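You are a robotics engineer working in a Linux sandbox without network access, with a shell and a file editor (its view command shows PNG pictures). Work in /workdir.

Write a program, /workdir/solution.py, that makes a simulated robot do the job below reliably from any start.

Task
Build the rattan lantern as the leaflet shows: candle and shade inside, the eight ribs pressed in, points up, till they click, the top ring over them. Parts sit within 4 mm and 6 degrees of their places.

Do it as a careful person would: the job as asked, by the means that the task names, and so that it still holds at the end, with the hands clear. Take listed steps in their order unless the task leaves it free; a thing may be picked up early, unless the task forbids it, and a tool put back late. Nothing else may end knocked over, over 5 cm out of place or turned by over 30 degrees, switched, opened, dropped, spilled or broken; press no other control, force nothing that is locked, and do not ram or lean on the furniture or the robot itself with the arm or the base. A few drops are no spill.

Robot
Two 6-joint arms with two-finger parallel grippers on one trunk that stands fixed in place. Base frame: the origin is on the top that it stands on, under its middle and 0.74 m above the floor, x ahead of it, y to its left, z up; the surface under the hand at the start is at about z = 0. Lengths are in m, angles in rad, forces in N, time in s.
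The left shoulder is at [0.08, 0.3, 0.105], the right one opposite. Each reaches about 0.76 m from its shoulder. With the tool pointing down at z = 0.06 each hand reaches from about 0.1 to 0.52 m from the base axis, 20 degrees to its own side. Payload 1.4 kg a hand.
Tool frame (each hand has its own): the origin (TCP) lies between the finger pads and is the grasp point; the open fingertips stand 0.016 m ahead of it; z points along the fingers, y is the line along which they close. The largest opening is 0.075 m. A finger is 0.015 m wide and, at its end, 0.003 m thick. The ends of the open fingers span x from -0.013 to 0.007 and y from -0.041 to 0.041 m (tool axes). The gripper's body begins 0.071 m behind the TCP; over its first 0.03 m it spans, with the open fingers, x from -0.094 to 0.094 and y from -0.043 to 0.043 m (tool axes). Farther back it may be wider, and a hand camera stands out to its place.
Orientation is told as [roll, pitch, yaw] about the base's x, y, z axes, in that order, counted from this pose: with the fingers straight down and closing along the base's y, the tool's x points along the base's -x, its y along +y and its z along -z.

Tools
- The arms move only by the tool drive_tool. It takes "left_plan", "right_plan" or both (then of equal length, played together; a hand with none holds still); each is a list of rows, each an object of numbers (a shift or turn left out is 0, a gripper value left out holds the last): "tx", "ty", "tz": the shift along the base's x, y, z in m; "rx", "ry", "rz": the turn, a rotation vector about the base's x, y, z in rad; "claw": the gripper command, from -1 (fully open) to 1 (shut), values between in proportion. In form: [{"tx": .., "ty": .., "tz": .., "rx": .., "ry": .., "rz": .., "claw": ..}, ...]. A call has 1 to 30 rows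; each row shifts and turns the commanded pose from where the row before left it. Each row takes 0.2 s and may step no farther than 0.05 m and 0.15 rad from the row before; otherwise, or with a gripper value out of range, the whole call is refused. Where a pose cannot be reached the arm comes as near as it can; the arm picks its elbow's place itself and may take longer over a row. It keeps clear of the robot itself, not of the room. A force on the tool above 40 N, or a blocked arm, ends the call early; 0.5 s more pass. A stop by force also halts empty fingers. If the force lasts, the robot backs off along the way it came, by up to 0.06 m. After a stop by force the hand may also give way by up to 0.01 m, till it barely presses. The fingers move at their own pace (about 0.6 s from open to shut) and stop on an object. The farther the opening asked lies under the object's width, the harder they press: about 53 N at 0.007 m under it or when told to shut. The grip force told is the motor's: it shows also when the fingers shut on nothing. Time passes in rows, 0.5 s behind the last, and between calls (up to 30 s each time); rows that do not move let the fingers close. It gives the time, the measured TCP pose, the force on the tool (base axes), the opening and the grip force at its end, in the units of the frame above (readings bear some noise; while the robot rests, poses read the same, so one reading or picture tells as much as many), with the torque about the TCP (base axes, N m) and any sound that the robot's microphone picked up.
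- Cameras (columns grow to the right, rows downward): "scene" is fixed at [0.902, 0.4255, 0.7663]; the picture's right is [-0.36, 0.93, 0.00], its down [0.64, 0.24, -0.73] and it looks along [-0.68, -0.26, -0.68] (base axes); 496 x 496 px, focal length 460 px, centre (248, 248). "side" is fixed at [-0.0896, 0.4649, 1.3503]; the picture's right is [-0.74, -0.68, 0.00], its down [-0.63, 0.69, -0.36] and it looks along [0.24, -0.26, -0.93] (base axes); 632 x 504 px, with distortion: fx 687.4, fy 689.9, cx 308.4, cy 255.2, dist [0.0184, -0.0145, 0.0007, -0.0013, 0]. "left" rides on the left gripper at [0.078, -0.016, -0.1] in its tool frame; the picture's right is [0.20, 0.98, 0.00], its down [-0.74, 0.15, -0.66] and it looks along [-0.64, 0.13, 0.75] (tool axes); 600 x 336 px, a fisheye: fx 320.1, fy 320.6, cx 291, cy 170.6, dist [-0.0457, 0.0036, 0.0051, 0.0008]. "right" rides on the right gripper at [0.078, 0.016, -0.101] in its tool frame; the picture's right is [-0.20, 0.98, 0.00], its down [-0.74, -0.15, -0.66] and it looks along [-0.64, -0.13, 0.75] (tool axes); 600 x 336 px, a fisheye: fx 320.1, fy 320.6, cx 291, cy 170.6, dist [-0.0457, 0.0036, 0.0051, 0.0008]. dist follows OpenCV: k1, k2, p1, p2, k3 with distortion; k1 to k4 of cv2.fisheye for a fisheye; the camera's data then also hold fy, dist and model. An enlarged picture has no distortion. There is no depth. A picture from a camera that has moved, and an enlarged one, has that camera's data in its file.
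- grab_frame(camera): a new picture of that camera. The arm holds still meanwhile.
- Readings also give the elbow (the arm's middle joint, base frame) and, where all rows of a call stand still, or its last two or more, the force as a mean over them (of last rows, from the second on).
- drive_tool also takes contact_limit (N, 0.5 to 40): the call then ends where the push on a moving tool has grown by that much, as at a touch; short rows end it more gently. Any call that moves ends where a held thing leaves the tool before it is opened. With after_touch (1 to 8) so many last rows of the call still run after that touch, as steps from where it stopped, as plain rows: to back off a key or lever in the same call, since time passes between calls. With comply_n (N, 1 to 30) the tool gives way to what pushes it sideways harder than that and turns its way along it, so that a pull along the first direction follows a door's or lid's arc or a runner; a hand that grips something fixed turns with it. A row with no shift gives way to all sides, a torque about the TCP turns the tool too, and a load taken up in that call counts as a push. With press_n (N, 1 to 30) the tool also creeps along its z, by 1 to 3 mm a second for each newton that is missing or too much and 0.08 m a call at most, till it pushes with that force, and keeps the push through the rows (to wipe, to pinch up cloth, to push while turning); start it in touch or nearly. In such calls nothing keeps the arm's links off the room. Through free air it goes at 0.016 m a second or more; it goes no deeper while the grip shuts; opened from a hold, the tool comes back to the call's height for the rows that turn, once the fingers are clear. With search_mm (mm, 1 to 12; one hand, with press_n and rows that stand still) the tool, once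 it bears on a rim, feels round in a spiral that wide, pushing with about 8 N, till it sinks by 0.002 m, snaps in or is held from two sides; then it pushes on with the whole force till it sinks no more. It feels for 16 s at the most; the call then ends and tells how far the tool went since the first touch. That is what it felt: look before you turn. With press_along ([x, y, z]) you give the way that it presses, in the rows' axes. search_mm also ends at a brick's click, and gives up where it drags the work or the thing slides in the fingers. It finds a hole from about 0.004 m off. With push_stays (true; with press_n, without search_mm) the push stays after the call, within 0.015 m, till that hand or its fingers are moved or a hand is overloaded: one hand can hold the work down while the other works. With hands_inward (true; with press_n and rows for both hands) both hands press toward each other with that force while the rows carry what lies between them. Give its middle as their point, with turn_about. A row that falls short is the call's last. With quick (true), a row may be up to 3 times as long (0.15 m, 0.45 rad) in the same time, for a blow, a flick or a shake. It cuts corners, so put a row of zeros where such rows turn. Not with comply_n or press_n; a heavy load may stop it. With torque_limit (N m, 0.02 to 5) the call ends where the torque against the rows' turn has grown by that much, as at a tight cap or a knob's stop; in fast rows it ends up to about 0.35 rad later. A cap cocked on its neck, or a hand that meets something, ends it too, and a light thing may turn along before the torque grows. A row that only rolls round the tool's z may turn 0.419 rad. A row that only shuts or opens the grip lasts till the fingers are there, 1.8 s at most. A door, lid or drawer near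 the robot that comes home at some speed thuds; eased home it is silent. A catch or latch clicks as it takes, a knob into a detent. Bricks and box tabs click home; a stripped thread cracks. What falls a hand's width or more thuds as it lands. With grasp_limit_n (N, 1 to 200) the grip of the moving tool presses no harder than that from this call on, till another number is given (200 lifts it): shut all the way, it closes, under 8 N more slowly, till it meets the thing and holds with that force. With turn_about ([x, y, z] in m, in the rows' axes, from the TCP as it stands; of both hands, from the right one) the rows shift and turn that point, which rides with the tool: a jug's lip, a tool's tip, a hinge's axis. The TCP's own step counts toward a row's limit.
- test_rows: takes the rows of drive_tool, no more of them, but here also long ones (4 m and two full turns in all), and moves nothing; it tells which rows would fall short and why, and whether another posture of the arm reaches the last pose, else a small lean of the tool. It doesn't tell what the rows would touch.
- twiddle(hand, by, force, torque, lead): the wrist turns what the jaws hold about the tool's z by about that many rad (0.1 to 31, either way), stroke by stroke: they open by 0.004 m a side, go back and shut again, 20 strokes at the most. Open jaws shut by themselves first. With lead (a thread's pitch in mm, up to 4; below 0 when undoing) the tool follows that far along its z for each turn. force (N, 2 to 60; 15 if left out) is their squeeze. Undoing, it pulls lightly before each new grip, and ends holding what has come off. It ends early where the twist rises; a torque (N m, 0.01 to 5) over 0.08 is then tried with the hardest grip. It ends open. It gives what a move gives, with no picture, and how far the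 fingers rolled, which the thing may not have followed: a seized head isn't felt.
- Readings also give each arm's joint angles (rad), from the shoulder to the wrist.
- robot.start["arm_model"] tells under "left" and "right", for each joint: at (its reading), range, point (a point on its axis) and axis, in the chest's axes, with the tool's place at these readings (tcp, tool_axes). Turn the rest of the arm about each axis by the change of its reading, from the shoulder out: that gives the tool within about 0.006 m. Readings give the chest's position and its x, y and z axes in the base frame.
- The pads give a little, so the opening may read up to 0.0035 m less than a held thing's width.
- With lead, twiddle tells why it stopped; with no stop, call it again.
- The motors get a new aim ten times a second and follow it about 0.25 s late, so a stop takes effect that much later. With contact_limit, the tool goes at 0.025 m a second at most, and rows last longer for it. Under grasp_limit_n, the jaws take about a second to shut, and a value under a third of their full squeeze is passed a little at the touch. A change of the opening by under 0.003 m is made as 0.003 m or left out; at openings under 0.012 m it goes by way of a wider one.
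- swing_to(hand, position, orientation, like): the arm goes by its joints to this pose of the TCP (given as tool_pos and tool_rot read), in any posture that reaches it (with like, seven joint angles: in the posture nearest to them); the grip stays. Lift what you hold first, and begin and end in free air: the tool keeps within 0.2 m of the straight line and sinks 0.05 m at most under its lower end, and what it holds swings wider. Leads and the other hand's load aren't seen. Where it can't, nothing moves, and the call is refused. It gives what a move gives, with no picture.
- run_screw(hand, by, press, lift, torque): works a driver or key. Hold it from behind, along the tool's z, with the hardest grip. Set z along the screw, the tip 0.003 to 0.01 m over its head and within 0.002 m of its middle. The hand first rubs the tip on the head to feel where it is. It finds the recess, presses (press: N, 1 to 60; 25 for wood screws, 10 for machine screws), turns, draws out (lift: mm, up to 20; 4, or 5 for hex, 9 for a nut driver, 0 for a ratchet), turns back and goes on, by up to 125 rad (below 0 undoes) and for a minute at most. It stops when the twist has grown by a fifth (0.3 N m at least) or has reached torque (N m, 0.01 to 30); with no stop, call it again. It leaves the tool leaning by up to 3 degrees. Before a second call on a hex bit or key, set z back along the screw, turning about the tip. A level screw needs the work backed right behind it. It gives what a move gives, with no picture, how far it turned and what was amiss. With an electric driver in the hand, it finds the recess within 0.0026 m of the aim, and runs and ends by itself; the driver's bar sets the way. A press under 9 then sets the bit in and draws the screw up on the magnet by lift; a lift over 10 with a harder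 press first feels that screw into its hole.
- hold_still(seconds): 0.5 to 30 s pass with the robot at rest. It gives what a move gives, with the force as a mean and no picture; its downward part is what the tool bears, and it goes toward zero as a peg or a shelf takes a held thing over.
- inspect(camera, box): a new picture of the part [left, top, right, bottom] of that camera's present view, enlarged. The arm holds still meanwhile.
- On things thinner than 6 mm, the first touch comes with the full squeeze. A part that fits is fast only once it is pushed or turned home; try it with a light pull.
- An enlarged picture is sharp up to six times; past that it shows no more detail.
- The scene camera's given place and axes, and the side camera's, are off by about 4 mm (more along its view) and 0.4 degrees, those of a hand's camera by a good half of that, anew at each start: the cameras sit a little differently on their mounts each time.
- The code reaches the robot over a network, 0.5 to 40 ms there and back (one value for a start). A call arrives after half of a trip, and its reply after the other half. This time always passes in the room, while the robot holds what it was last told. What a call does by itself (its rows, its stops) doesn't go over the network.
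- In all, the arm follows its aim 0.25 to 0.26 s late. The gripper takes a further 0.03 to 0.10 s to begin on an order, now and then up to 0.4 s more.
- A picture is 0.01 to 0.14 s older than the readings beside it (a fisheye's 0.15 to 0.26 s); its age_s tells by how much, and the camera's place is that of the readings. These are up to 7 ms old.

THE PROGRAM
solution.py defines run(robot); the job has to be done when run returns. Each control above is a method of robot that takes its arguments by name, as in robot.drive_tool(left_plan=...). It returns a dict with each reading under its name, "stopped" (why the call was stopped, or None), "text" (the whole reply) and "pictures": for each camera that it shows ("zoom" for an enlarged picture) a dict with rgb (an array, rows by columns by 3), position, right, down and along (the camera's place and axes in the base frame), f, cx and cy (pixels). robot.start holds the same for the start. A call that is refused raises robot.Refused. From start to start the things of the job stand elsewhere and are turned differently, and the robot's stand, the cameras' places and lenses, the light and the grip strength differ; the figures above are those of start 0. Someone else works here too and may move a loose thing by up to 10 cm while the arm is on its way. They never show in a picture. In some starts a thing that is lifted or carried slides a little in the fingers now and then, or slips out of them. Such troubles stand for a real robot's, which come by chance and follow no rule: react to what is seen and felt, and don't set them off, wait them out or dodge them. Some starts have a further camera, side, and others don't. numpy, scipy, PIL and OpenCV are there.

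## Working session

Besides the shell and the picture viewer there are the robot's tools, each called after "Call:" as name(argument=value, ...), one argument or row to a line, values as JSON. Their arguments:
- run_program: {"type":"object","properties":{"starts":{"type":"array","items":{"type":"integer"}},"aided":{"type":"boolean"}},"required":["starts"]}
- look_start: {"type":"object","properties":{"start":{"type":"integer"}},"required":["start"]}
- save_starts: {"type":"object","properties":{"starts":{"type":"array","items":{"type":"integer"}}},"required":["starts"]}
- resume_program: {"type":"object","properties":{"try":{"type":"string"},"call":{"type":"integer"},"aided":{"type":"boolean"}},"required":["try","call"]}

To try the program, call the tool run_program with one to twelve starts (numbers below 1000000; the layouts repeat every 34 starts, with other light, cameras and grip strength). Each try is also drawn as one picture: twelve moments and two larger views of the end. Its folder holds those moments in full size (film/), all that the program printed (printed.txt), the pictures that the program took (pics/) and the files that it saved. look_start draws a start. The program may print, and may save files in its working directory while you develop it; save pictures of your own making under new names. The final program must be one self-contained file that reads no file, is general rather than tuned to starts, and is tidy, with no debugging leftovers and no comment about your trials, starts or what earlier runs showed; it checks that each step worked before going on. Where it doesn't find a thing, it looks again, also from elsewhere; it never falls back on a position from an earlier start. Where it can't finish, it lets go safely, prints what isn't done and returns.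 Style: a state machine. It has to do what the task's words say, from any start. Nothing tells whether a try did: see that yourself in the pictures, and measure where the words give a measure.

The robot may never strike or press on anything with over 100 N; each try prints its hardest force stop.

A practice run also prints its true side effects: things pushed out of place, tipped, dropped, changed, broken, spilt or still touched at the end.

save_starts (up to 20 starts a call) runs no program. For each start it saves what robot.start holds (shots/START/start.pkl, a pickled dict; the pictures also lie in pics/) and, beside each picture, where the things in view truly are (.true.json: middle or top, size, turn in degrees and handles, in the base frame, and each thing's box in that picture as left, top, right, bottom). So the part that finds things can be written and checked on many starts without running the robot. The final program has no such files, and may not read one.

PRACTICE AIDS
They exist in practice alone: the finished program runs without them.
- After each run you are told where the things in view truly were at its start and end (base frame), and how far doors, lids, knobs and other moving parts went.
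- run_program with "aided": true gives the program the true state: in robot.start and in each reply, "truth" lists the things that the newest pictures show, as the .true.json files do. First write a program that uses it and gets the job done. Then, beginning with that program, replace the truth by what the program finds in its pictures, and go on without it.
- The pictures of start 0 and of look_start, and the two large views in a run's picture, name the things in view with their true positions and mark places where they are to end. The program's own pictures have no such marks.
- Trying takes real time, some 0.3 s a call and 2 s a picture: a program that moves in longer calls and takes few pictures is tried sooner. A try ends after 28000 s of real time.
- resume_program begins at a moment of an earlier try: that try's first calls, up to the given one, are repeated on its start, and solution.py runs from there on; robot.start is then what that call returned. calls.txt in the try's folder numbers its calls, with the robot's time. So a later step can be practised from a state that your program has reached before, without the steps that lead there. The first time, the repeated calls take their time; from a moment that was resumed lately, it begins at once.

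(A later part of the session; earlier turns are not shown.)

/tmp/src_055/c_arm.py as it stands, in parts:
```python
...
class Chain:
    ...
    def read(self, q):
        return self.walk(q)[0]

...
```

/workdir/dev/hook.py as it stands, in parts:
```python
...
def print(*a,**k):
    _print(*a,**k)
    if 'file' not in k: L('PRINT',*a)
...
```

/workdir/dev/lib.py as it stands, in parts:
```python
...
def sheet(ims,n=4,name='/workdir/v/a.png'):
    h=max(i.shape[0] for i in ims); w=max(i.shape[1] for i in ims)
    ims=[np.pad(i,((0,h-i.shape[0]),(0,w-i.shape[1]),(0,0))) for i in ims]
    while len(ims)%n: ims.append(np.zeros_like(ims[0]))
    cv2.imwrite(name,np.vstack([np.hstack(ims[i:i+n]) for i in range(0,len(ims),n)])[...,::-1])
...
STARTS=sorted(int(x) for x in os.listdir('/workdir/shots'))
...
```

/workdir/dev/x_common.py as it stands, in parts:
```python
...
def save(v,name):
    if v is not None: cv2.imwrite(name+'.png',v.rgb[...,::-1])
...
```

```bash
cd /workdir; cat src/d_rig.py; cat src/b_xfind.py
```

```text
# ---------------------------------------------------------------- driving and looking

OPEN_WIDTH = 0.075
ROW_KEYS = ("tx", "ty", "tz", "rx", "ry", "rz")
NO_LOAD = np.zeros((0, 4))

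# Balls that fill a finger (x, z, radius) and the rest of the hand (x, y, z, radius), in mm.
FINGER = np.array([(-2, 14, 2), (5, 14, 2), (-10, 4, 2.5), (-2, 4, 2.5), (5, 4, 2.5),
                   (-20, -7, 3), (-8, -7, 3), (4, -7, 3), (-31, -19, 4), (-19, -19, 4),
                   (-8, -19, 4), (3, -19, 4), (-43, -34, 7), (-28, -34, 7), (-13, -34, 7),
                   (1, -34, 7), (-60, -54, 12), (-32, -54, 12), (-4, -54, 12), (-85, -63, 12)]) / 1e3
PALM = np.array([(x, y, -80, 14) for x in (-82, -56, -30, -5) for y in (-31, 0, 31)]
                + [(-44, 0, z, 32) for z in (-110, -145, -180)] + [(-82, 0, -100, 18)]) / 1e3
LINK_RADII = [0.058] + [0.046] * 8
MAST = [Drum(Pose(np.zeros(3)), 0.05, 0, 0.09), Drum(Pose(0.05 * UP, about(LEFT, -0.29)), 0.032, 0, 0.8)]


class Trouble(Exception):
    """A step did not go as planned; the text tells what was seen or felt."""


@dataclass
class Wish:
    """A view that is wanted: of the needed points, from about this distance and elevation (degrees).

    It should show the welcome points too, come from another side than the eyes in unlike,
    and have none of the twins behind the points.
    """
    needed: np.ndarray
    distance: float
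    elevation: float
    unlike: tuple = ()
    welcome: tuple = ()
    twins: tuple = ()


class Arm:
    """Poses here are true ones; only aim and reading are in the motors' terms."""

    def __init__(self, rig, side):
        self.rig, self.side = rig, side
        self.chain = Chain(rig.robot.start, side)
        self.linkage = Linkage(self.chain)
        self.foot = self.linkage.foot
        self.column = Drum(Pose(self.foot), 0.06, 0, 0.25)
        self.plinth = Block(Pose(self.foot), [-0.052, -0.118, 0], [0.052, 0.118, 0.064])
        stalk = np.linspace([-0.015, 0, -0.125], self.chain.mount.at([0, 0, -0.011]), 8)
        self.palm = np.vstack([PALM, np.c_[stalk, [0.006] * 7 + [0.02]]])
        self.load, self.lag = NO_LOAD, np.zeros(6)
        self.note(rig.robot.start)
        self.aim = self.reading

    def note(self, reply):
        side = self.side
        self.reading = Pose(reply[side + "_tool_pos"], from_rpy(reply[side + "_tool_rot"]))
        self.width, self.push = reply[side + "_grip_width"], reply[side + "_force"][2]
        q = np.array(reply[side + "_joint angles"])[self.chain.used]
        exact = self.chain.solve(self.reading, q, true=False, margin=-0.05)
        self.q = q if exact is None else exact

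    @property
    def hand(self):
        return self.chain.hand(self.q)

    @property
    def other(self):
        return self.rig.arms["left" if self.side == "right" else "right"]

    def hand_balls(self, width=None):
        """The hand as balls (x, y, z, radius) in its own frame."""
        x, z, r = FINGER.T
        y = (self.width if width is None else width) / 2 + r
        return np.vstack([np.c_[x, y, z, r], np.c_[x, -y, z, r], self.palm])

    def balls(self, hands, width=None, load=NO_LOAD):
        """The arm with its hand and a load as centres and radii, for each of these hand poses."""
        joints = self.linkage.forward(self.linkage.inverse(hands)[0])[1]
        shoulder, elbow, knuckle, wrist = np.moveaxis(joints, -2, 0)
        motor = wrist + 0.066 * unit(np.cross(wrist - knuckle, np.cross(UP, wrist - self.foot)))
        links = [*np.linspace(elbow, knuckle, 6), *np.linspace(shoulder, elbow, 5)[2:4], motor]
        own = np.vstack([self.hand_balls(width), load])
        return (np.concatenate([np.stack(links, -2), hands.at(own[:, :3])], -2),
                np.r_[LINK_RADII, own[:, 3]])

    def solid(self, hand=None, load=NO_LOAD):
        return Balls(*self.balls(hand or self.hand, load=load))

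    def gaps(self, hands, solids, width=None, load=NO_LOAD):
        """For each hand pose, the balls' centres and their gaps to the solids and the arms' feet."""
        centres, radii = self.balls(hands, width, load)
        gaps = nearest([*solids, self.other.column, self.other.plinth], centres)
        hand = np.s_[..., len(LINK_RADII):]
        gaps[hand] = np.minimum(gaps, nearest([self.column, self.plinth], centres))[hand]
        return centres, gaps - radii

    def clearance(self, hands, solids, width=None, load=NO_LOAD):
        return self.gaps(hands, solids, width, load)[1].min(-1)

    def angles_for(self, hand):
        q = self.chain.solve(hand, self.linkage.inverse(hand)[0])
        if q is None:
            raise Trouble(f"a pose is out of the {self.side} arm's reach")
        return q

    def send(self, aims, opening=None, step=0.045, **options):
        """Command these read poses in rows no longer than the step, once they have proved to be in reach."""
        poses = [self.aim]
        for aim in aims:
            start, gap = poses[-1], poses[-1].gap(aim)
            count = int(max(norm(gap[:3]) / step, norm(gap[3:]) / min(0.145, 6 * step))) + 1
            poses += [start.nudged(gap * k / count) for k in range(1, count + 1)]
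        rows = [dict(zip(ROW_KEYS, map(float, a.gap(b)))) for a, b in zip(poses, poses[1:])]
        if opening is not None:
            rows[0]["claw"] = float(np.clip(1 - 2 * opening / OPEN_WIDTH, -1, 1))
        for first in range(0, len(rows), 30):
            plan = {self.side + "_plan": rows[first:first + 30]}
            if opening is None and "fall short" in self.rig.call("test_rows", **plan)["text"]:
                raise Trouble(f"a move is out of the {self.side} arm's reach")
            reply = self.rig.call("drive_tool", **plan, **options)
            self.aim = poses[min(first + 30, len(rows))]
            if reply["stopped"] or "out of reach" in reply["text"]:
                self.aim = self.reading
                raise Trouble(f"the {self.side} arm {reply['stopped'] or 'fell short'}")

    def grip(self, opening):
        self.send([self.aim], opening)

    def move(self, *goals, step=0.02, touching=False):
        """Go in straight lines through these poses; in free air, learn how far the joints lag."""
        angles = [self.angles_for(goal) for goal in goals]
        self.send([self.chain.read(q + self.lag) for q in angles], step=step)
        if not touching:
            self.lag = np.clip(self.lag + 0.7 * (angles[-1] - self.q), -0.04, 0.04)

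    def settle(self, goal):
        """Come down on the goal in short steps, till the floor is felt or the goal is just passed."""
        free, over = self.push, min(self.hand.p[2] - goal.p[2], 0.01)
        for height in takewhile(lambda _: self.push < free + 5, np.arange(over, -0.003, -0.002)):
            self.move(goal.shifted(height * UP), step=0.01, touching=True)

    def press(self, goal, forces, done):
        """Push straight down toward the goal, harder step by step till done() holds, and ease off."""
        bias, most = self.lag, self.push + max(forces)
        with suppress(Trouble):
            for k, force in enumerate(takewhile(lambda _: not done() and self.push < most, forces)):
                q = self.angles_for(goal.shifted(UP * min(0, self.hand.p[2] - goal.p[2])))
                if k > 0:
                    bias = bias + 0.7 * (q - self.q)
                aim = self.chain.read(q + bias - force * self.linkage.yielding(self.q))
                self.send([self.aim.nudged(self.aim.gap(aim) / 2), aim])
        self.move(goal.shifted(UP * (self.hand.p[2] - goal.p[2])), step=0.01, touching=True)

    def can_press(self, hands, force):
        """For each hand pose, whether the pose to be commanded for this push is clear of the robot."""
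        q = self.linkage.inverse(hands)[0]
        aims = self.linkage.forward(q - force * self.linkage.yielding(q))[0]
        return (self.linkage.inverse(aims)[1] > 0.02) & (self.clearance(aims, MAST) > 0.005)

    def touch_down(self):
        """Lower the hand till it or its load meets something."""
        with suppress(Trouble):
            for _ in range(8):
                self.send([self.aim.shifted(-0.04 * UP)], step=0.01, contact_limit=8)

    def rise(self, height=0.24):
        """Lift the hand over the things on the table, leaning and shifting it as its reach needs.
        Where that way is barred, draw it back along the fingers."""
        hand = self.hand
        if hand.p[2] < height - 0.02:
            out = heading(bearing(hand.p - self.foot))
            lean, back, short = grid(rad(np.arange(-21, 60, 7)), np.arange(-2, 5) * 0.03, np.arange(4) / 4)
            steps = np.hstack([np.outer((1 - short) * (height - hand.p[2]), UP) - np.outer(back, out),
                               np.outer(lean, np.cross(out, UP))])
            rooms = [self.linkage.inverse(hand.nudged(share * steps))[1] for share in (0.5, 1)]
            shortfall = np.maximum([[0.1], [0.2]] - np.array(rooms), 0).sum(0)
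            cost = abs(lean) + 8 * abs(back) + 8 * short + 30 * shortfall
            for goal in hand.nudged(steps[cost.argmin()]), hand.shifted(-0.045 * hand.z):
                with suppress(Trouble):
                    self.move(goal)
                    break

    def route(self, goal, solids):
        """Joint angles between which the arm can sweep freely to the goal, or None."""
        solids = solids + [self.other.solid(load=self.other.load)]
        ends = self.linkage.inverse(self.hand)[0], self.linkage.inverse(goal)[0]
        low, high = self.linkage.limits.T + [[0.1], [-0.1]]
        places, room = self.gaps(self.linkage.forward(np.array(ends))[0], solids, load=self.load)

        def free(angles):
            """Near an end, each ball may be as close to things as it is there."""
            centres, gaps = self.gaps(self.linkage.forward(angles)[0], solids, load=self.load)
            wanted = (room - 0.003 + 0.15 * norm(centres[:, None] - places, axis=-1)).min(1)
            return (gaps > np.minimum(wanted, 0.022)).all(-1)

        def passable(a, b):
            way = np.linspace(a, b, int(np.abs(b - a).max() / 0.03) + 2)
            return free(way[2::5]).all() and free(way).all()

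        if passable(*ends):
            return []
        random = self.rig.random
        for scatter in 0.15, 0.2, 0.3, 0.45:
            along = random.uniform(-0.1, 1.1, (200, 1))
            spread = scatter * np.minimum(0.3 + 3 * np.abs(along * (1 - along)), 1) * SWAY
            nodes = random.normal(ends[0] + along * (ends[1] - ends[0]), spread)
            nodes = nodes[((nodes > low) & (nodes < high)).all(1)]
            nodes = nodes[self.linkage.inverse(self.linkage.forward(nodes)[0])[1] > 0.1]
            nodes = np.vstack([ends, nodes[free(nodes)]])
            way = shortest_way(nodes, passable)
            if way is not None:
                return way
        return None

    def travel(self, goal, solids, opening=None):
        """Go to the goal round the solids and the other arm, and only there set the fingers'
        opening; tell whether there was a way."""
        vias = self.route(goal, solids)
        if vias is None:
            return False
        aims, start, self.lag = [], self.q, np.zeros(6)
        for stop in [*(self.linkage.forward(via)[0] for via in vias), goal]:
            end = self.chain.solve(stop, self.linkage.inverse(stop)[0], margin=0.02)
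            if end is None:
                return False
            hands = self.linkage.forward(np.linspace(start, end, 9))[0]
            gaps = np.array([hands[k].gap(hands[k + 1]) for k in range(8)]).reshape(8, 2, 3)
            count = int(8 * (norm(gaps, axis=-1) / [0.035, 0.12]).max()) + 1
            shares = np.r_[0.4, np.arange(1, count), count - 0.3, count] / count
            aims += [self.chain.read(start + (end - start) * share) for share in shares]
            start = end
        self.send(aims)
        # A stop by force can leave the robot's own aim apart from ours; that shows only in free air.
        if norm(self.reading.p - self.aim.p) > 0.012:
            self.aim = self.reading
        if norm(self.hand.p - goal.p) > 0.025:
            raise Trouble(f"the {self.side} arm did not arrive")
        if opening is not None and abs(opening - self.width) > 0.003:
            self.grip(opening)
        return True

    def vantages(self, wish, screens):
        """Hand poses for the wished view past the screens, the best first, and how much each misses."""
        random, count = self.rig.random, 12000
        needed, distance, elevation = wish.needed, wish.distance, rad(wish.elevation)
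        points, middle = np.vstack([needed, *wish.welcome]), np.mean(needed, axis=0)
        lens, mount = self.rig.lenses[self.side], self.chain.mount
        far = distance * np.exp(random.normal(0, 0.22, count))
        high = np.clip(random.normal(elevation, 0.28, count), 0.15, 1.55)
        around, spin = random.uniform(-np.pi, np.pi, (2, count))
        out = np.cos(high)[:, None] * heading(around) + np.sin(high)[:, None] * UP
        rays = lens.ray(random.uniform([0.15, 0.12], [0.85, 0.45], (count, 2)) * lens.size)
        eyes = Pose(middle + far[:, None] * out, about(out, spin) @ swing(rays, -out))
        hands = eyes @ mount.inverse
        angles, room = self.linkage.inverse(hands)
        cost = (2 * np.log(far / distance) ** 2 + (high - elevation) ** 2
                + 0.05 * np.abs(angles - self.q).sum(-1) + 0.05 * (angles[:, 4] - np.pi / 2) ** 2)
        for eye in wish.unlike:
            cost += np.maximum(out @ unit(eye - middle), 0) ** 4
        keep = np.flatnonzero((room > 0.12) & (np.minimum(hands.p, eyes.p)[:, 0] > 0.04))
        keep = keep[np.argsort(cost[keep])[:1200]]
        hands, eyes, cost = hands[keep], eyes[keep], cost[keep]
        local, own = hands.inverse.at(points), self.hand_balls(0)
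        seen = (lens.inside(lens.project(mount.local(local)), 15)
                & ~Balls(own[:, :3], own[:, 3]).hides(local, mount.p)
                & ~hidden_by(screens, points, eyes.p[:, None])
                & ~hidden_by(wish.twins, 3 * points - 2 * eyes.p[:, None], eyes.p[:, None]))
        missed = 1 - seen[:, :len(needed)].mean(1)
        order = np.argsort(cost + 4 * missed + 1.5 * (1 - seen.mean(1)))
        return hands[order], missed[order]

    def go_to_any(self, hands, solids, margin, opening=None):
        """Travel to the first of these poses that is free and has a way; tell whether one had."""
        crowd, tried = solids + [self.other.solid(load=self.other.load)], 0
        for first in range(0, len(hands.p), 60):
            some = hands[first:first + 60]
            for k in np.flatnonzero(self.clearance(some, crowd) > margin):
                if self.travel(some[k], solids, opening):
                    return True
                tried += 1
                if tried == 3:
                    return False
        return False

    def rests(self):
        """Poses in which the arm is drawn back and up, the outward ones first."""
        azimuth, reach = grid(rad(np.array([30, 50, 10, 70, -10, -30, -50])), [0.22, 0.3])
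        azimuth = azimuth * np.sign(self.foot[1])
        return Pose(self.foot + reach[:, None] * heading(azimuth) + 0.28 * UP, tool_axes(azimuth, rad(38)))


SWAY = np.array([0.7, 1, 1, 1, 0.5, 0.5])


def shortest_way(nodes, passable):
    """The nodes on a short way from the first to the second, testing only the steps it needs."""
    lengths = norm((nodes[:, None] - nodes) / SWAY, axis=-1)
    costs, sure = lengths + lengths ** 2 / 3 + 0.3, set()
    for _ in range(90):
        before, way = dijkstra(costs, indices=1, return_predecessors=True)[1], [0]
        while way[-1] > 1 or len(way) == 1:
            way.append(before[way[-1]])
        if way[-1] != 1:
            return None
        for a, b in zip(way, way[1:]):
            if (a, b) not in sure and not passable(nodes[a], nodes[b]):
                costs[a, b] = costs[b, a] = np.inf
                break
            sure.add((a, b))
        else:
            return list(nodes[way[1:-1]])
    return None


class Rig:
    """The robot with its two arms and its cameras."""

    def __init__(self, robot):
        self.robot, self.random, self.clicks = robot, np.random.default_rng(0), 0
        self.arms = {side: Arm(self, side) for side in ("left", "right")}
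        pictures = robot.start["pictures"]
        self.lenses = {name: Lens(picture) for name, picture in pictures.items()}
        self.fixed = {name: (camera_pose(picture), spread_of(0.005, 0.005, 0.007, 0.007))
                      for name, picture in pictures.items() if name not in self.arms}

    def call(self, control, **arguments):
        """Use a control, note the readings, and keep count of the push fits that are heard to be home."""
        reply = getattr(self.robot, control)(**arguments)
        for arm in self.arms.values():
            if arm.side + "_tool_pos" in reply:
                arm.note(reply)
        heard = reply.get("heard") or ""
        self.clicks += heard.count("snap") - heard.count("pop")
        return reply

    def eye(self, name):
        if name in self.fixed:
            return self.fixed[name]
        arm = self.arms[name]
        return arm.chain.camera_doubt(arm.q)

    def solids(self):
        return [solid for arm in self.arms.values() for solid in (arm.solid(), arm.column)]

    def sees(self, name, points, screens):
        """The share of these points that the camera has in plain sight."""
        eye, lens = self.eye(name)[0], self.lenses[name]
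        return np.mean(lens.inside(lens.project(eye.local(points)))
                       & ~hidden_by(self.solids() + screens, points, eye.p))

    def view(self, name, picture):
        angles = self.arms[name].q if name in self.arms else None
        return View(name, picture, *self.eye(name), angles, self.solids())

    def frame(self, name):
        return self.view(name, self.call("grab_frame", camera=name)["pictures"][name])

    def zoom(self, name, points, margin=0.01):
        """An enlarged view of the space round these points."""
        eye, lens = self.eye(name)[0], self.lenses[name]
        cloud = np.reshape(points, (-1, 1, 3)) + margin * np.vstack([np.eye(3), -np.eye(3)])
        uv = np.clip(lens.project(eye.local(cloud.reshape(-1, 3))), 0, lens.size)
        low, high = uv.min(0), uv.max(0)
        side = np.minimum(max((high - low).max(), lens.size.max() / 6), lens.size)
        low = np.clip((low + high - side) / 2, 0, lens.size - side)
        box = [int(v) for v in (*low, *(low + side))]
        return self.view(name, self.call("inspect", camera=name, box=box)["pictures"]["zoom"])

    def learn(self, fit):
        """Better a camera's pose from a fit of its one view to something that is known."""
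        view = fit.views[0]
        eye, firmness = fit.sighting()
        if view.name in self.arms:
            self.arms[view.name].chain.learn(view.angles, eye, firmness)
        else:
            pose, doubt = self.fixed[view.name]
            doubt = np.linalg.inv(np.linalg.inv(doubt) + firmness)
            self.fixed[view.name] = pose.nudged(doubt @ firmness @ pose.gap(eye)), doubt


# ---------------------------------------------------------------- finding parts

STANDING, FALLEN = (0, 0.08), (np.pi / 2, 0.3)


def board_tint(views, board):
    """The colour of these points of the board, as the views of one camera show it."""
    tints = []
    for view in views:
        uv = view.project(board)
        tints.append(sample(view.tint, uv)[view.lens.inside(uv) & (sample(view.clear, uv) > 0.5)])
    tints = np.vstack(tints)
    return np.median(tints if len(tints) > 20 else views[0].tint.reshape(-1, 3), axis=0)


def base_places(view):
    """Where on the board the view shows a dark red collar on a light disc, the likeliest first."""
    step = 0.002
    x, y = np.mgrid[0.05:0.65:step, -0.7:0.7:step]
    uv = view.project(np.dstack([x, y, 0 * x + BOARD + BASE_HEIGHT + COLLAR_HEIGHT / 2]))
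    reach = int(BASE_RADIUS / step) - 4
    r = step * norm(np.mgrid[-reach:reach + 1, -reach:reach + 1], axis=0)
    disc = np.float32(r < reach * step)
    collar = disc * ((r > COLLAR_INNER) & (r < COLLAR_OUTER))
    pattern = collar / collar.sum() - (disc - collar) / (disc - collar).sum()
    score = np.full(x.shape, np.inf)
    for channel, sign in (RED, 1), (LIGHT, -1):
        image = sign * sample(view.log @ CHANNELS[channel], uv) * view.lens.inside(uv)
        contrast, mean, square = (cv2.filter2D(values, -1, kernel) for values, kernel in (
            (image, pattern), (image, disc / disc.sum()), (image ** 2, disc / disc.sum())))
        score = np.minimum(score, contrast / np.sqrt(np.abs(square - mean ** 2) + 0.01))
    peaks = (score == cv2.dilate(score, np.ones((31, 31)))) & (score > 0.6)
    return np.c_[x[peaks], y[peaks], 0 * x[peaks] + BOARD][np.argsort(-score[peaks])]


def spaced(places, merits, spacing):
    """The best entry of each box of this size, the best first."""
    order = np.argsort(-merits)
    first = np.unique(np.floor(places[order] / spacing) @ [1, 1e3, 1e6], return_index=True)[1]
    return order[np.sort(first)]


class Volume:
    """The space over the table in cells, each telling how much like a kind the views show it.

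    Where a view shows one of the known solids, it tells nothing.
    """

    CELL, CORNER, SIZE = 0.004, np.array([-0.02, -0.736, 0.0]), np.array([176, 368, 48])

    def __init__(self, views, kind, board, known):
        total, count = np.zeros((2, *self.SIZE[::-1]), np.float32)
        y, x = np.mgrid[2:self.SIZE[1]:4, 2:self.SIZE[0]:4]
        usual = {name: board_tint([view for view in views if view.name == name], board)
                 for name in {view.name for view in views}}
        low, high = np.float32(kind.tint).T
        for view in views:
            tint = view.tint - usual[view.name]
            inside = np.minimum(tint - low, high - tint) / [0.06, 0.06, 0.3]
            likeness = np.clip(inside + 0.5, 0, 1).prod(-1)
            clear = view.clear * view.free_of(known, 5)
            image = np.float32(np.dstack([likeness * clear, clear]))
            image /= 1 + (view.blur_at(board.mean(0)) / 0.006) ** 4
            for level in range(self.SIZE[2]):
                coarse = self.CORNER + self.CELL * np.dstack([x, y, 0 * x + level + 0.5])
                uv = cv2.resize(np.float32(view.project(coarse)), None, fx=4, fy=4)
                seen = cv2.remap(image, uv, None, cv2.INTER_LINEAR)
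                total[level] += seen[..., 0]
                count[level] += seen[..., 1]
        self.kind, self.cells = kind, np.pad((total / (count + 0.5)).T ** 2, 1)
        self.random = np.random.default_rng(len(views))
        self.reach = np.array([kind.radius, kind.radius, kind.height / 2]) + 0.012
        points = self.random.uniform(-self.reach, self.reach, (8000, 3))
        heights = points[:, 2] + kind.height / 2
        depth = kind.bulk(Pose(-kind.height / 2 * UP)).distance(points)
        banded = (heights > kind.band[0]) & (heights < kind.band[1])
        self.body = points[(depth < -0.0015) & ~banded][:90]
        self.halo = np.vstack([points[(depth > 0.005) & (depth < 0.012)][:80],
                               points[(depth < -0.0015) & banded][:6],
                               np.outer([-1, -0.96, 0.96, 1], self.reach * UP)])

    def at(self, points):
        index = np.clip(((points - self.CORNER) / self.CELL + 1).astype(int), 0, self.SIZE + 1)
        return self.cells[index[..., 0], index[..., 1], index[..., 2]]

    def merit(self, centred, tilt):
        """How well a body fills likely cells, stands out, and rests as such things do."""
        body, halo = centred.at(self.body), centred.at(self.halo)
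        low, top = body[..., 2].min(-1), body[..., 2].max(-1, keepdims=True)
        filled, around = (np.average(self.at(points), -1, np.maximum(
            1 - np.abs(points[..., 2] - top) / self.kind.lit, 0.03)) for points in (body, halo))
        return (filled - around - 10 * np.abs(low - np.clip(low, 0, 0.045))
                - 2 * np.maximum(low - BOARD - 0.004, 0) - 0.02 * np.abs(centred.tilt - tilt[0]) / tilt[1])

    def candidates(self, taken, tilt):
        """Merits and poses outside the taken solids, the best first; tilt is a mean and a scatter."""
        random, count = self.random, 30000
        cells = np.argwhere(self.cells > 0.1)
        places = self.CORNER + self.CELL * (cells - 0.5)
        weights = np.float64(self.cells[tuple(cells.T)]) ** 2
        for solid in taken:
            weights *= solid.distance(places) > 0.004
        if weights.sum() == 0:
            return []
        axes = about(heading(random.uniform(0, 2 * np.pi, count)), random.normal(*tilt, count))
        poses = Pose(random.choice(places, count, p=weights / weights.sum()), axes)
        poses = poses @ Pose(-random.choice(self.body, count))
        freedom = np.r_[[1] * 3, [1 / self.reach.max()] * 3]
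        for kept, step, rounds in (1500, 0.005, 12), (300, 0.003, 25), (80, 0.002, 30):
            merits = np.concatenate([self.merit(poses[k:k + 1500], tilt)
                                     for k in range(0, len(poses.p), 1500)])
            best = spaced(poses.p, merits, 4 * step)[:kept]
            p, R, merits = poses.p[best], poses.R[best], merits[best]
            for _ in range(rounds):
                jitter = random.normal(0, step, (len(p), 6)) * freedom
                jitter[:, :3] += random.normal(0, 2 * step, (len(p), 1)) * R[..., 2]
                tried = Pose(p, R).nudged(jitter * random.random((len(p), 1)))
                scores = self.merit(tried, tilt)
                better = scores > merits
                p[better], R[better], merits[better] = tried.p[better], tried.R[better], scores[better]
            poses = Pose(p, R)
        found, taken = [], list(taken)
        for k in np.argsort(-merits)[:np.count_nonzero(merits > 0.04)]:
            body, axis = poses[k].at(self.body), poses[k].z * np.sign(poses[k].z[2])
            if all(np.mean(solid.distance(body) < 0.004) < 0.4 for solid in taken):
                pose = Pose(poses[k].p - self.kind.height / 2 * axis, swing(UP, axis))
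                found.append((merits[k], pose))
                taken.append(self.kind.bulk(pose))
        return found
```

```bash
cd /workdir; R=runs/055_start6805; ls $R/film; ls $R/pics | wc -l; ls $R/pics | tail -3; head -3 $R/calls.txt | cut -c1-300; wc -l $R/calls.txt; grep -n -i -E "stop|thud|click" $R/calls.txt | cut -c1-250 | head -40
```

```text
00_0s.png
01_331s.png
02_1061s.png
03_2074s.png
04_2709s.png
05_3316s.png
06_4114s.png
07_4496s.png
08_4875s.png
09_5220s.png
10_5692s.png
11_6043s.png
2404
995_right.png
998_right.json
998_right.png
1 0.1 s test_rows
2 1.8 s drive_tool
3 1.8 s test_rows
3855 runs/055_start6805/calls.txt
```

```bash
cd /workdir; R=runs/055_start6805; python - <<'E'
from PIL import Image
import glob
R='/workdir/runs/055_start6805/film/'
fs=['01_331s.png','02_1061s.png','05_3316s.png','06_4114s.png']
ims=[Image.open(R+f) for f in fs]
print([i.size for i in ims])
w,h=ims[0].size
S=Image.new('RGB',(2*w,2*h))
for k,i in enumerate(ims): S.paste(i,((k%2)*w,(k//2)*h))
S.save('/tmp/f6805.png')
E
awk '$2>3316 && $2<4114 {print $4}' $R/calls.txt | sort | uniq -c; awk '$2>3316 && $2<4114' $R/calls.txt | sed -n '1p;$p'; cat dev/lib.py | head -60
```

```text
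[(640, 400), (640, 400), (640, 400), (640, 400)]
    168 drive_tool
    122 grab_frame
     26 inspect
    161 test_rows
2230 3316.1 s inspect
2706 4108.7 s test_rows
import glob,pickle,json,sys,time,os
for _f in sorted(glob.glob('/workdir/src/*.py')): exec(compile(open(_f).read(),_f,'exec'))
np.set_printoptions(precision=2,suppress=True,linewidth=200)
def draw(fit,k=0,size=400):
    v=fit.views[k]; im=v.rgb.copy()
    for t in fit.traces():
        if t.index==k:
            for u in t.uv: cv2.circle(im,tuple(int(a) for a in np.round(u*8)),10,(0,255,255),-1,cv2.LINE_AA,3)
    im=cv2.resize(im,(size,int(size*im.shape[0]/im.shape[1])),interpolation=cv2.INTER_AREA)
    cv2.putText(im,f'{v.name} {fit.seen[k]:.0f}/{fit.expected[k]}',(3,14),0,.5,(255,255,0),1)
    return im
def sheet(ims,n=4,name='/workdir/v/a.png'):
    h=max(i.shape[0] for i in ims); w=max(i.shape[1] for i in ims)
    ims=[np.pad(i,((0,h-i.shape[0]),(0,w-i.shape[1]),(0,0))) for i in ims]
    while len(ims)%n: ims.append(np.zeros_like(ims[0]))
    cv2.imwrite(name,np.vstack([np.hstack(ims[i:i+n]) for i in range(0,len(ims),n)])[...,::-1])
def load_pic(png):
    j=json.load(open(png[:-4]+'.json')); j['rgb']=cv2.imread(png)[...,::-1].copy(); return j
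def tune(items,dims,its=6,width=.0015,fix=()):
    """items: (view,pose,shape(dims)->fn,free 'eye'|'part',hidden) ; joint fit of dims"""
    names=list(dims); d=dict(dims); items=[list(i) for i in items]
    for it in range(its):
        n=len(names); H=np.eye(n)*1e4; b=np.zeros(n); back=[]; stats={}
        for I in items:
            views,pose,shape,free,hid=I; A=[];D=[];r=[];w=[]
            for v in views:
                es=shape(d)(pose,v.pose.p); ds=[shape({**d,k:d[k]+1e-6})(pose,v.pose.p) for k in names]
                for ei,e in enumerate(es):
                    keep=v.lens.inside(v.project(e.points),8)
                    if hid is not None: keep&=~hid(e.points,v.pose.p)
                    if keep.sum()<3 or any(len(x[ei].points)!=len(keep) for x in ds): continue
                    e=e.only(keep); t=Trace(0,v,e,v.pose,lever_of(e.points,pose.p))
                    o,c=t.offsets(width if it<3 else width/2)
                    A.append(np.einsum('ni,nij->nj',t.normal,t.J)/t.scale)
                    D.append(np.stack([((v.project(x[ei].points[keep])-t.uv)*t.normal).sum(1)/t.scale/1e-6 for x in ds],1))
                    r.append(o); w.append((c>.1)/(1+(o/(width/3 if it<3 else .0003))**2)**2/.0002**2); stats.setdefault(ei,[]).append(o[c>.1])
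            A,D,r,w=map(np.concatenate,(A,D,r,w)); Hi=np.linalg.inv((A.T*w)@A+np.eye(6)*1e2); C=(A.T*w)@D
            H+=(D.T*w)@D-C.T@Hi@C; b+=(D.T*w)@r-C.T@Hi@((A.T*w)@r); back.append((Hi,C,(A.T*w)@r))
        for k in fix: H[names.index(k),names.index(k)]+=1e16
        s=np.linalg.solve(H,b)
        for k,x in zip(names,s): d[k]+=x
        for I,(Hi,C,g) in zip(items,back): I[1]=I[1].nudged(Hi@(g-C@s))
    print({k:(round(float(d[k])*1e3,2),round(1e3*float(x),2)) for k,x in zip(names,np.sqrt(np.diag(np.linalg.inv(H))))})
    print('mad',{k:round(1e3*float(np.median(np.abs(np.concatenate(v)))),2) for k,v in stats.items()})
    return d,items
def truth_of(n):
    T={}; ribs={}
    for f in sorted(glob.glob(f'/workdir/shots/{n}/pics/*.true.json')):
        for t in json.load(open(f))['things']:
            if t['name']=='cane rib': ribs[tuple(t['centre'])]=t
            else: T[t['name'].split()[-1]]=t
    T['ribs']=list(ribs.values()); return T
def start_of(n): return pickle.load(open(f'/workdir/shots/{n}/start.pkl','rb'))
STARTS=sorted(int(x) for x in os.listdir('/workdir/shots'))
import types
def unpickle(path):
    m=sys.modules.setdefault('<run_path>',types.ModuleType('<run_path>')); m.__dict__.update({k:v for k,v in globals().items() if isinstance(v,type)})
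    class U(pickle.Unpickler):
        def persistent_load(s,n): return globals()[n.upper()]
    return U(open(path,'rb')).load()
```

View /tmp/f6805.png

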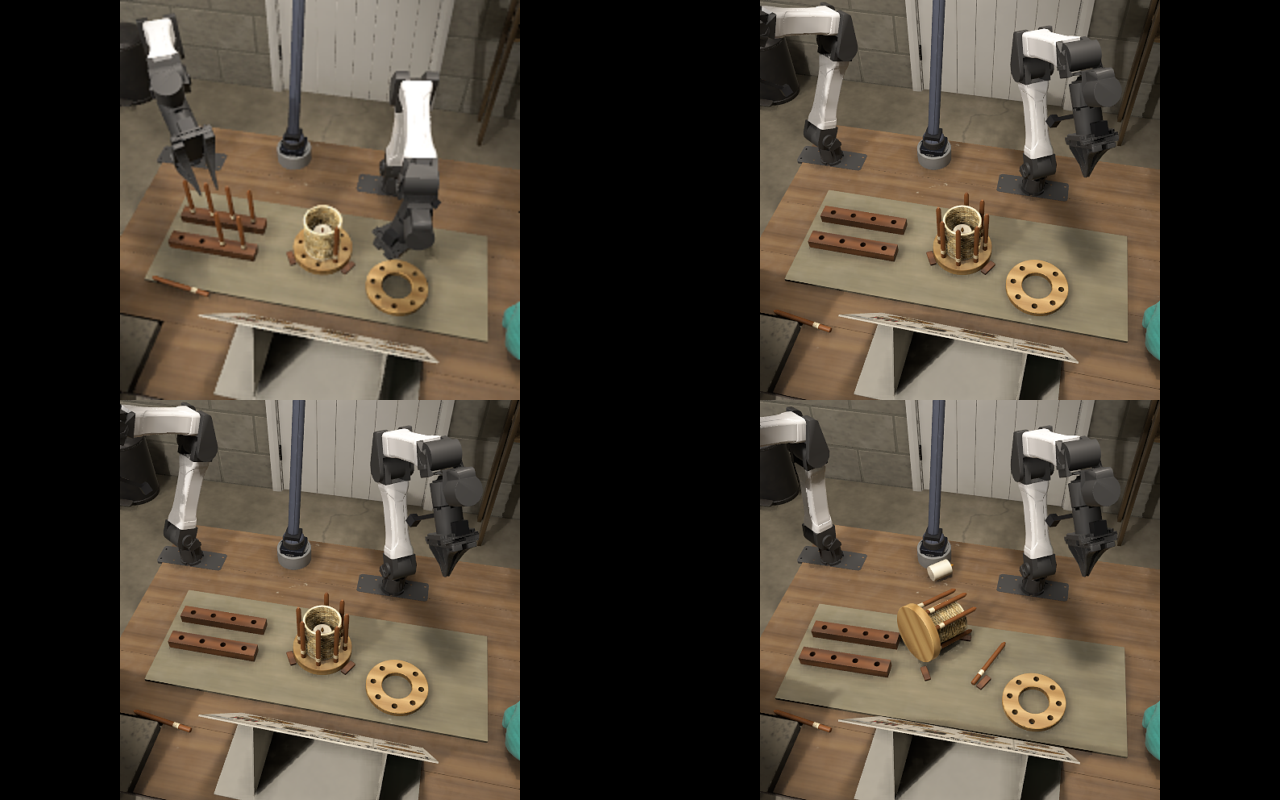

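```bash
cd /workdir; R=runs/055_start6805; ls $R/pics/*.png | sed 's/.*\///' | sort -n | awk -F_ '$1>=0' | grep zoom | tr '\n' ' ' | tail -c 3000; echo; awk '$2>3316 && $2<4114 && $4=="inspect"' $R/calls.txt | tr '\n' ';'; cat $R/pics/998_right.json | head -30
```

```text
oom.png 281_zoom.png 285_zoom.png 288_zoom.png 291_zoom.png 326_zoom.png 327_zoom.png 381_zoom.png 382_zoom.png 488_zoom.png 489_zoom.png 492_zoom.png 496_zoom.png 499_zoom.png 502_zoom.png 511_zoom.png 512_zoom.png 513_zoom.png 516_zoom.png 517_zoom.png 520_zoom.png 521_zoom.png 528_zoom.png 529_zoom.png 532_zoom.png 533_zoom.png 552_zoom.png 557_zoom.png 560_zoom.png 563_zoom.png 571_zoom.png 572_zoom.png 573_zoom.png 576_zoom.png 577_zoom.png 601_zoom.png 607_zoom.png 610_zoom.png 613_zoom.png 622_zoom.png 623_zoom.png 624_zoom.png 625_zoom.png 628_zoom.png 629_zoom.png 630_zoom.png 633_zoom.png 634_zoom.png 635_zoom.png 638_zoom.png 639_zoom.png 640_zoom.png 643_zoom.png 644_zoom.png 645_zoom.png 666_zoom.png 671_zoom.png 674_zoom.png 677_zoom.png 685_zoom.png 686_zoom.png 687_zoom.png 688_zoom.png 691_zoom.png 692_zoom.png 693_zoom.png 696_zoom.png 697_zoom.png 698_zoom.png 722_zoom.png 726_zoom.png 729_zoom.png 732_zoom.png 740_zoom.png 741_zoom.png 742_zoom.png 745_zoom.png 748_zoom.png 751_zoom.png 754_zoom.png 757_zoom.png 781_zoom.png 785_zoom.png 788_zoom.png 791_zoom.png 799_zoom.png 800_zoom.png 801_zoom.png 804_zoom.png 805_zoom.png 808_zoom.png 809_zoom.png 810_zoom.png 813_zoom.png 814_zoom.png 815_zoom.png 818_zoom.png 819_zoom.png 820_zoom.png 858_zoom.png 859_zoom.png 913_zoom.png 914_zoom.png 1019_zoom.png 1020_zoom.png 1023_zoom.png 1045_zoom.png 1046_zoom.png 1104_zoom.png 1105_zoom.png 1212_zoom.png 1213_zoom.png 1235_zoom.png 1236_zoom.png 1287_zoom.png 1288_zoom.png 1387_zoom.png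 1388_zoom.png 1408_zoom.png 1409_zoom.png 1466_zoom.png 1467_zoom.png 1561_zoom.png 1562_zoom.png 1582_zoom.png 1583_zoom.png 1632_zoom.png 1633_zoom.png 1736_zoom.png 1737_zoom.png 1740_zoom.png 1769_zoom.png 1770_zoom.png 1823_zoom.png 1824_zoom.png 1912_zoom.png 1913_zoom.png 1933_zoom.png 1934_zoom.png 1987_zoom.png 1988_zoom.png 2087_zoom.png 2088_zoom.png 2108_zoom.png 2109_zoom.png 2166_zoom.png 2167_zoom.png 2267_zoom.png 2268_zoom.png 2288_zoom.png 2289_zoom.png 2292_zoom.png 2296_zoom.png 2299_zoom.png 2302_zoom.png 2310_zoom.png 2311_zoom.png 2312_zoom.png 2317_zoom.png 2339_zoom.png 2364_zoom.png 2365_zoom.png 2416_zoom.png 2417_zoom.png 2511_zoom.png 2512_zoom.png 2535_zoom.png 2536_zoom.png 2585_zoom.png 2586_zoom.png 2589_zoom.png 2616_zoom.png 2617_zoom.png 2666_zoom.png 2667_zoom.png 2768_zoom.png 2769_zoom.png 2772_zoom.png 2799_zoom.png 2800_zoom.png 2851_zoom.png 2852_zoom.png 2943_zoom.png 2944_zoom.png 2949_zoom.png 2978_zoom.png 2979_zoom.png 3028_zoom.png 3029_zoom.png 3130_zoom.png 3131_zoom.png 3156_zoom.png 3157_zoom.png 3208_zoom.png 3209_zoom.png 3307_zoom.png 3308_zoom.png 3331_zoom.png 3332_zoom.png 3335_zoom.png 3357_zoom.png 3358_zoom.png 3407_zoom.png 3408_zoom.png 3509_zoom.png 3510_zoom.png 3532_zoom.png 3533_zoom.png 3584_zoom.png 3585_zoom.png 3686_zoom.png 3687_zoom.png 3690_zoom.png 3694_zoom.png 3697_zoom.png 3710_zoom.png 3754_zoom.png 3755_zoom.png 3806_zoom.png 3807_zoom.png 3908_zoom.png 3909_zoom.png 
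2230 3316.1 s inspect;2231 3316.1 s inspect;2234 3328.1 s inspect;2238 3335.2 s inspect;2241 3336.9 s inspect;2244 3338.4 s inspect;2252 3347.6 s inspect;2253 3347.9 s inspect;2254 3348.0 s inspect;2259 3351.7 s inspect;2281 3373.8 s inspect;2306 3403.3 s inspect;2307 3403.4 s inspect;2358 3495.2 s inspect;2359 3495.2 s inspect;2453 3647.1 s inspect;2454 3647.2 s inspect;2477 3706.8 s inspect;2478 3706.8 s inspect;2527 3794.6 s inspect;2528 3794.6 s inspect;2531 3825.2 s inspect;2558 3859.7 s inspect;2559 3859.7 s inspect;2608 3941.7 s inspect;2609 3941.8 s inspect;{"position": [0.3689, -0.0334, 0.352], "right": [-0.4669, -0.6232, -0.6274], "down": [-0.7429, -0.1086, 0.6606], "along": [-0.4798, 0.7745, -0.4124], "f": 320.1, "cx": 291.0, "cy": 170.6, "fy": 320.6, "dist": [-0.0457, 0.0036, 0.0051, 0.0008], "model": "fisheye", "age_s": 0.247}
```

```bash
cd /workdir; python - <<'E'
exec(open('dev/lib.py').read())
R='runs/055_start6805/pics/'
ims=[]
for n in [2288,2289,2292,2296,2299,2302,2310,2311,2312,2317,2339,2364]:
    im=cv2.imread(R+f'{n}_zoom.png')[...,::-1]; im=cv2.resize(im,(340,340)).copy(); cv2.putText(im,str(n),(3,14),0,.5,(255,255,0),1); ims.append(im)
sheet(ims,4,'/tmp/a.png')
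E
```

```text
(no output)
```

View /tmp/a.png

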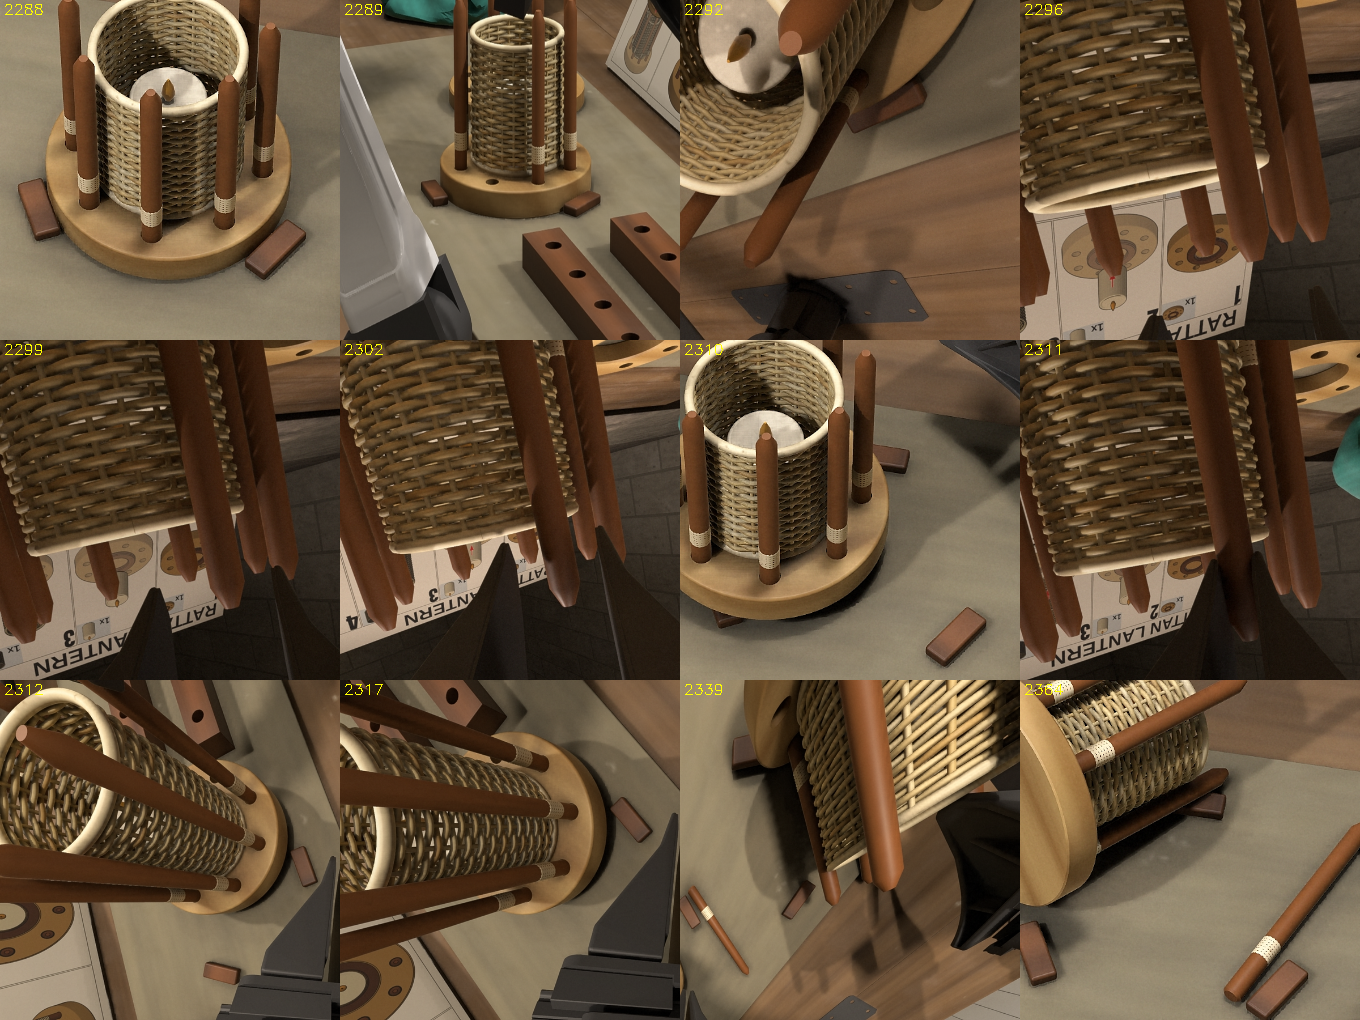

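```bash
cd /workdir; python - <<'E'
exec(open('dev/lib.py').read())
np.set_printoptions(precision=4,suppress=True,linewidth=200)
R='runs/055_start6805/pics/'
for n in [858,859,1019,1020,1212,1213,1387,1388,1561,1562,1736,1737,1912,1913,2087,2088,2166,2167,2267,2268,2288,2289,2292]:
    j=json.load(open(R+f'{n}_zoom.json')); print(n,j['position'],j['along'],round(j['f']),j['cx'],j['cy'])
names={}
for n in STARTS[:34]:
    T={}
    for f in sorted(glob.glob(f'/workdir/shots/{n}/pics/*.true.json')):
        for t in json.load(open(f))['things']: T[t['name']]=t
    b=np.array(T['lantern base']['centre'])
    s=''
    for k,t in T.items():
        if k in('cane rib','lantern base','battery candle','woven shade','top ring'): continue
        c=np.array(t.get('centre',t.get('top')))-b
        s+=f" | {k[:14]} {c[0]:.2f},{c[1]:.2f} sz{np.round(t.get('size'),2).tolist()} t{t.get('turn',t.get('turn_deg',''))}"
    print(n,b[:2],s)
print(T['lantern base'])
E
```

```text
858 [1.081, 0.3016, 1.099] [-0.6422, -0.124, -0.7564] 3183 230.8 -49.1
859 [-0.2557, -1.3909, 0.6246] [0.3479, 0.8977, -0.2705] 3318 373.4 -8.9
1019 [1.081, 0.3016, 1.099] [-0.6422, -0.124, -0.7564] 3183 230.8 -49.1
1020 [-0.2557, -1.3909, 0.6246] [0.3479, 0.8977, -0.2705] 3318 373.4 -8.9
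1212 [1.081, 0.3016, 1.099] [-0.6422, -0.124, -0.7564] 3183 230.8 -49.1
1213 [-0.2557, -1.3909, 0.6246] [0.3479, 0.8977, -0.2705] 3318 373.4 -8.9
1387 [1.081, 0.3016, 1.099] [-0.6422, -0.124, -0.7564] 3183 230.8 -49.1
1388 [-0.2557, -1.3909, 0.6246] [0.3479, 0.8977, -0.2705] 3318 373.4 -8.9
1561 [1.081, 0.3016, 1.099] [-0.6422, -0.124, -0.7564] 3183 230.8 -49.1
1562 [-0.2557, -1.3909, 0.6246] [0.3479, 0.8977, -0.2705] 3318 373.4 -8.9
1736 [1.081, 0.3016, 1.099] [-0.6422, -0.124, -0.7564] 3183 230.8 -49.1
1737 [-0.2557, -1.3909, 0.6246] [0.3479, 0.8977, -0.2705] 3318 373.4 -8.9
1912 [1.081, 0.3016, 1.099] [-0.6422, -0.124, -0.7564] 3183 230.8 -49.1
1913 [-0.2557, -1.3909, 0.6246] [0.3479, 0.8977, -0.2705] 3318 373.4 -8.9
2087 [1.081, 0.3016, 1.099] [-0.6422, -0.124, -0.7564] 3183 230.8 -49.1
2088 [-0.2557, -1.3909, 0.6246] [0.3479, 0.8977, -0.2705] 3318 373.4 -8.9
2166 [1.081, 0.3016, 1.099] [-0.6422, -0.124, -0.7564] 3183 230.8 -49.1
2167 [-0.2557, -1.3909, 0.6246] [0.3479, 0.8977, -0.2705] 3318 373.4 -8.9
2267 [1.081, 0.3016, 1.099] [-0.6422, -0.124, -0.7564] 3183 230.8 -49.1
2268 [-0.2557, -1.3909, 0.6246] [0.3479, 0.8977, -0.2705] 3318 373.4 -8.9
2288 [1.081, 0.3016, 1.099] [-0.6422, -0.124, -0.7564] 3183 230.8 -49.1
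2289 [-0.2557, -1.3909, 0.6246] [0.3479, 0.8977, -0.2705] 3318 373.4 -8.9
2292 [0.3254, 0.0448, 0.2618] [-0.3301, 0.8908, -0.3122] 677 -66.1 536.3Traceback (most recent call last):
  File "<stdin>", line 16, in <module>
    return _wrapfunc(a, 'round', decimals=decimals, out=out)
    return _wrapit(obj, method, *args, **kwds)
    result = getattr(arr, method)(*args, **kwds)
TypeError: unsupported operand type(s) for *: 'NoneType' and 'float'
```

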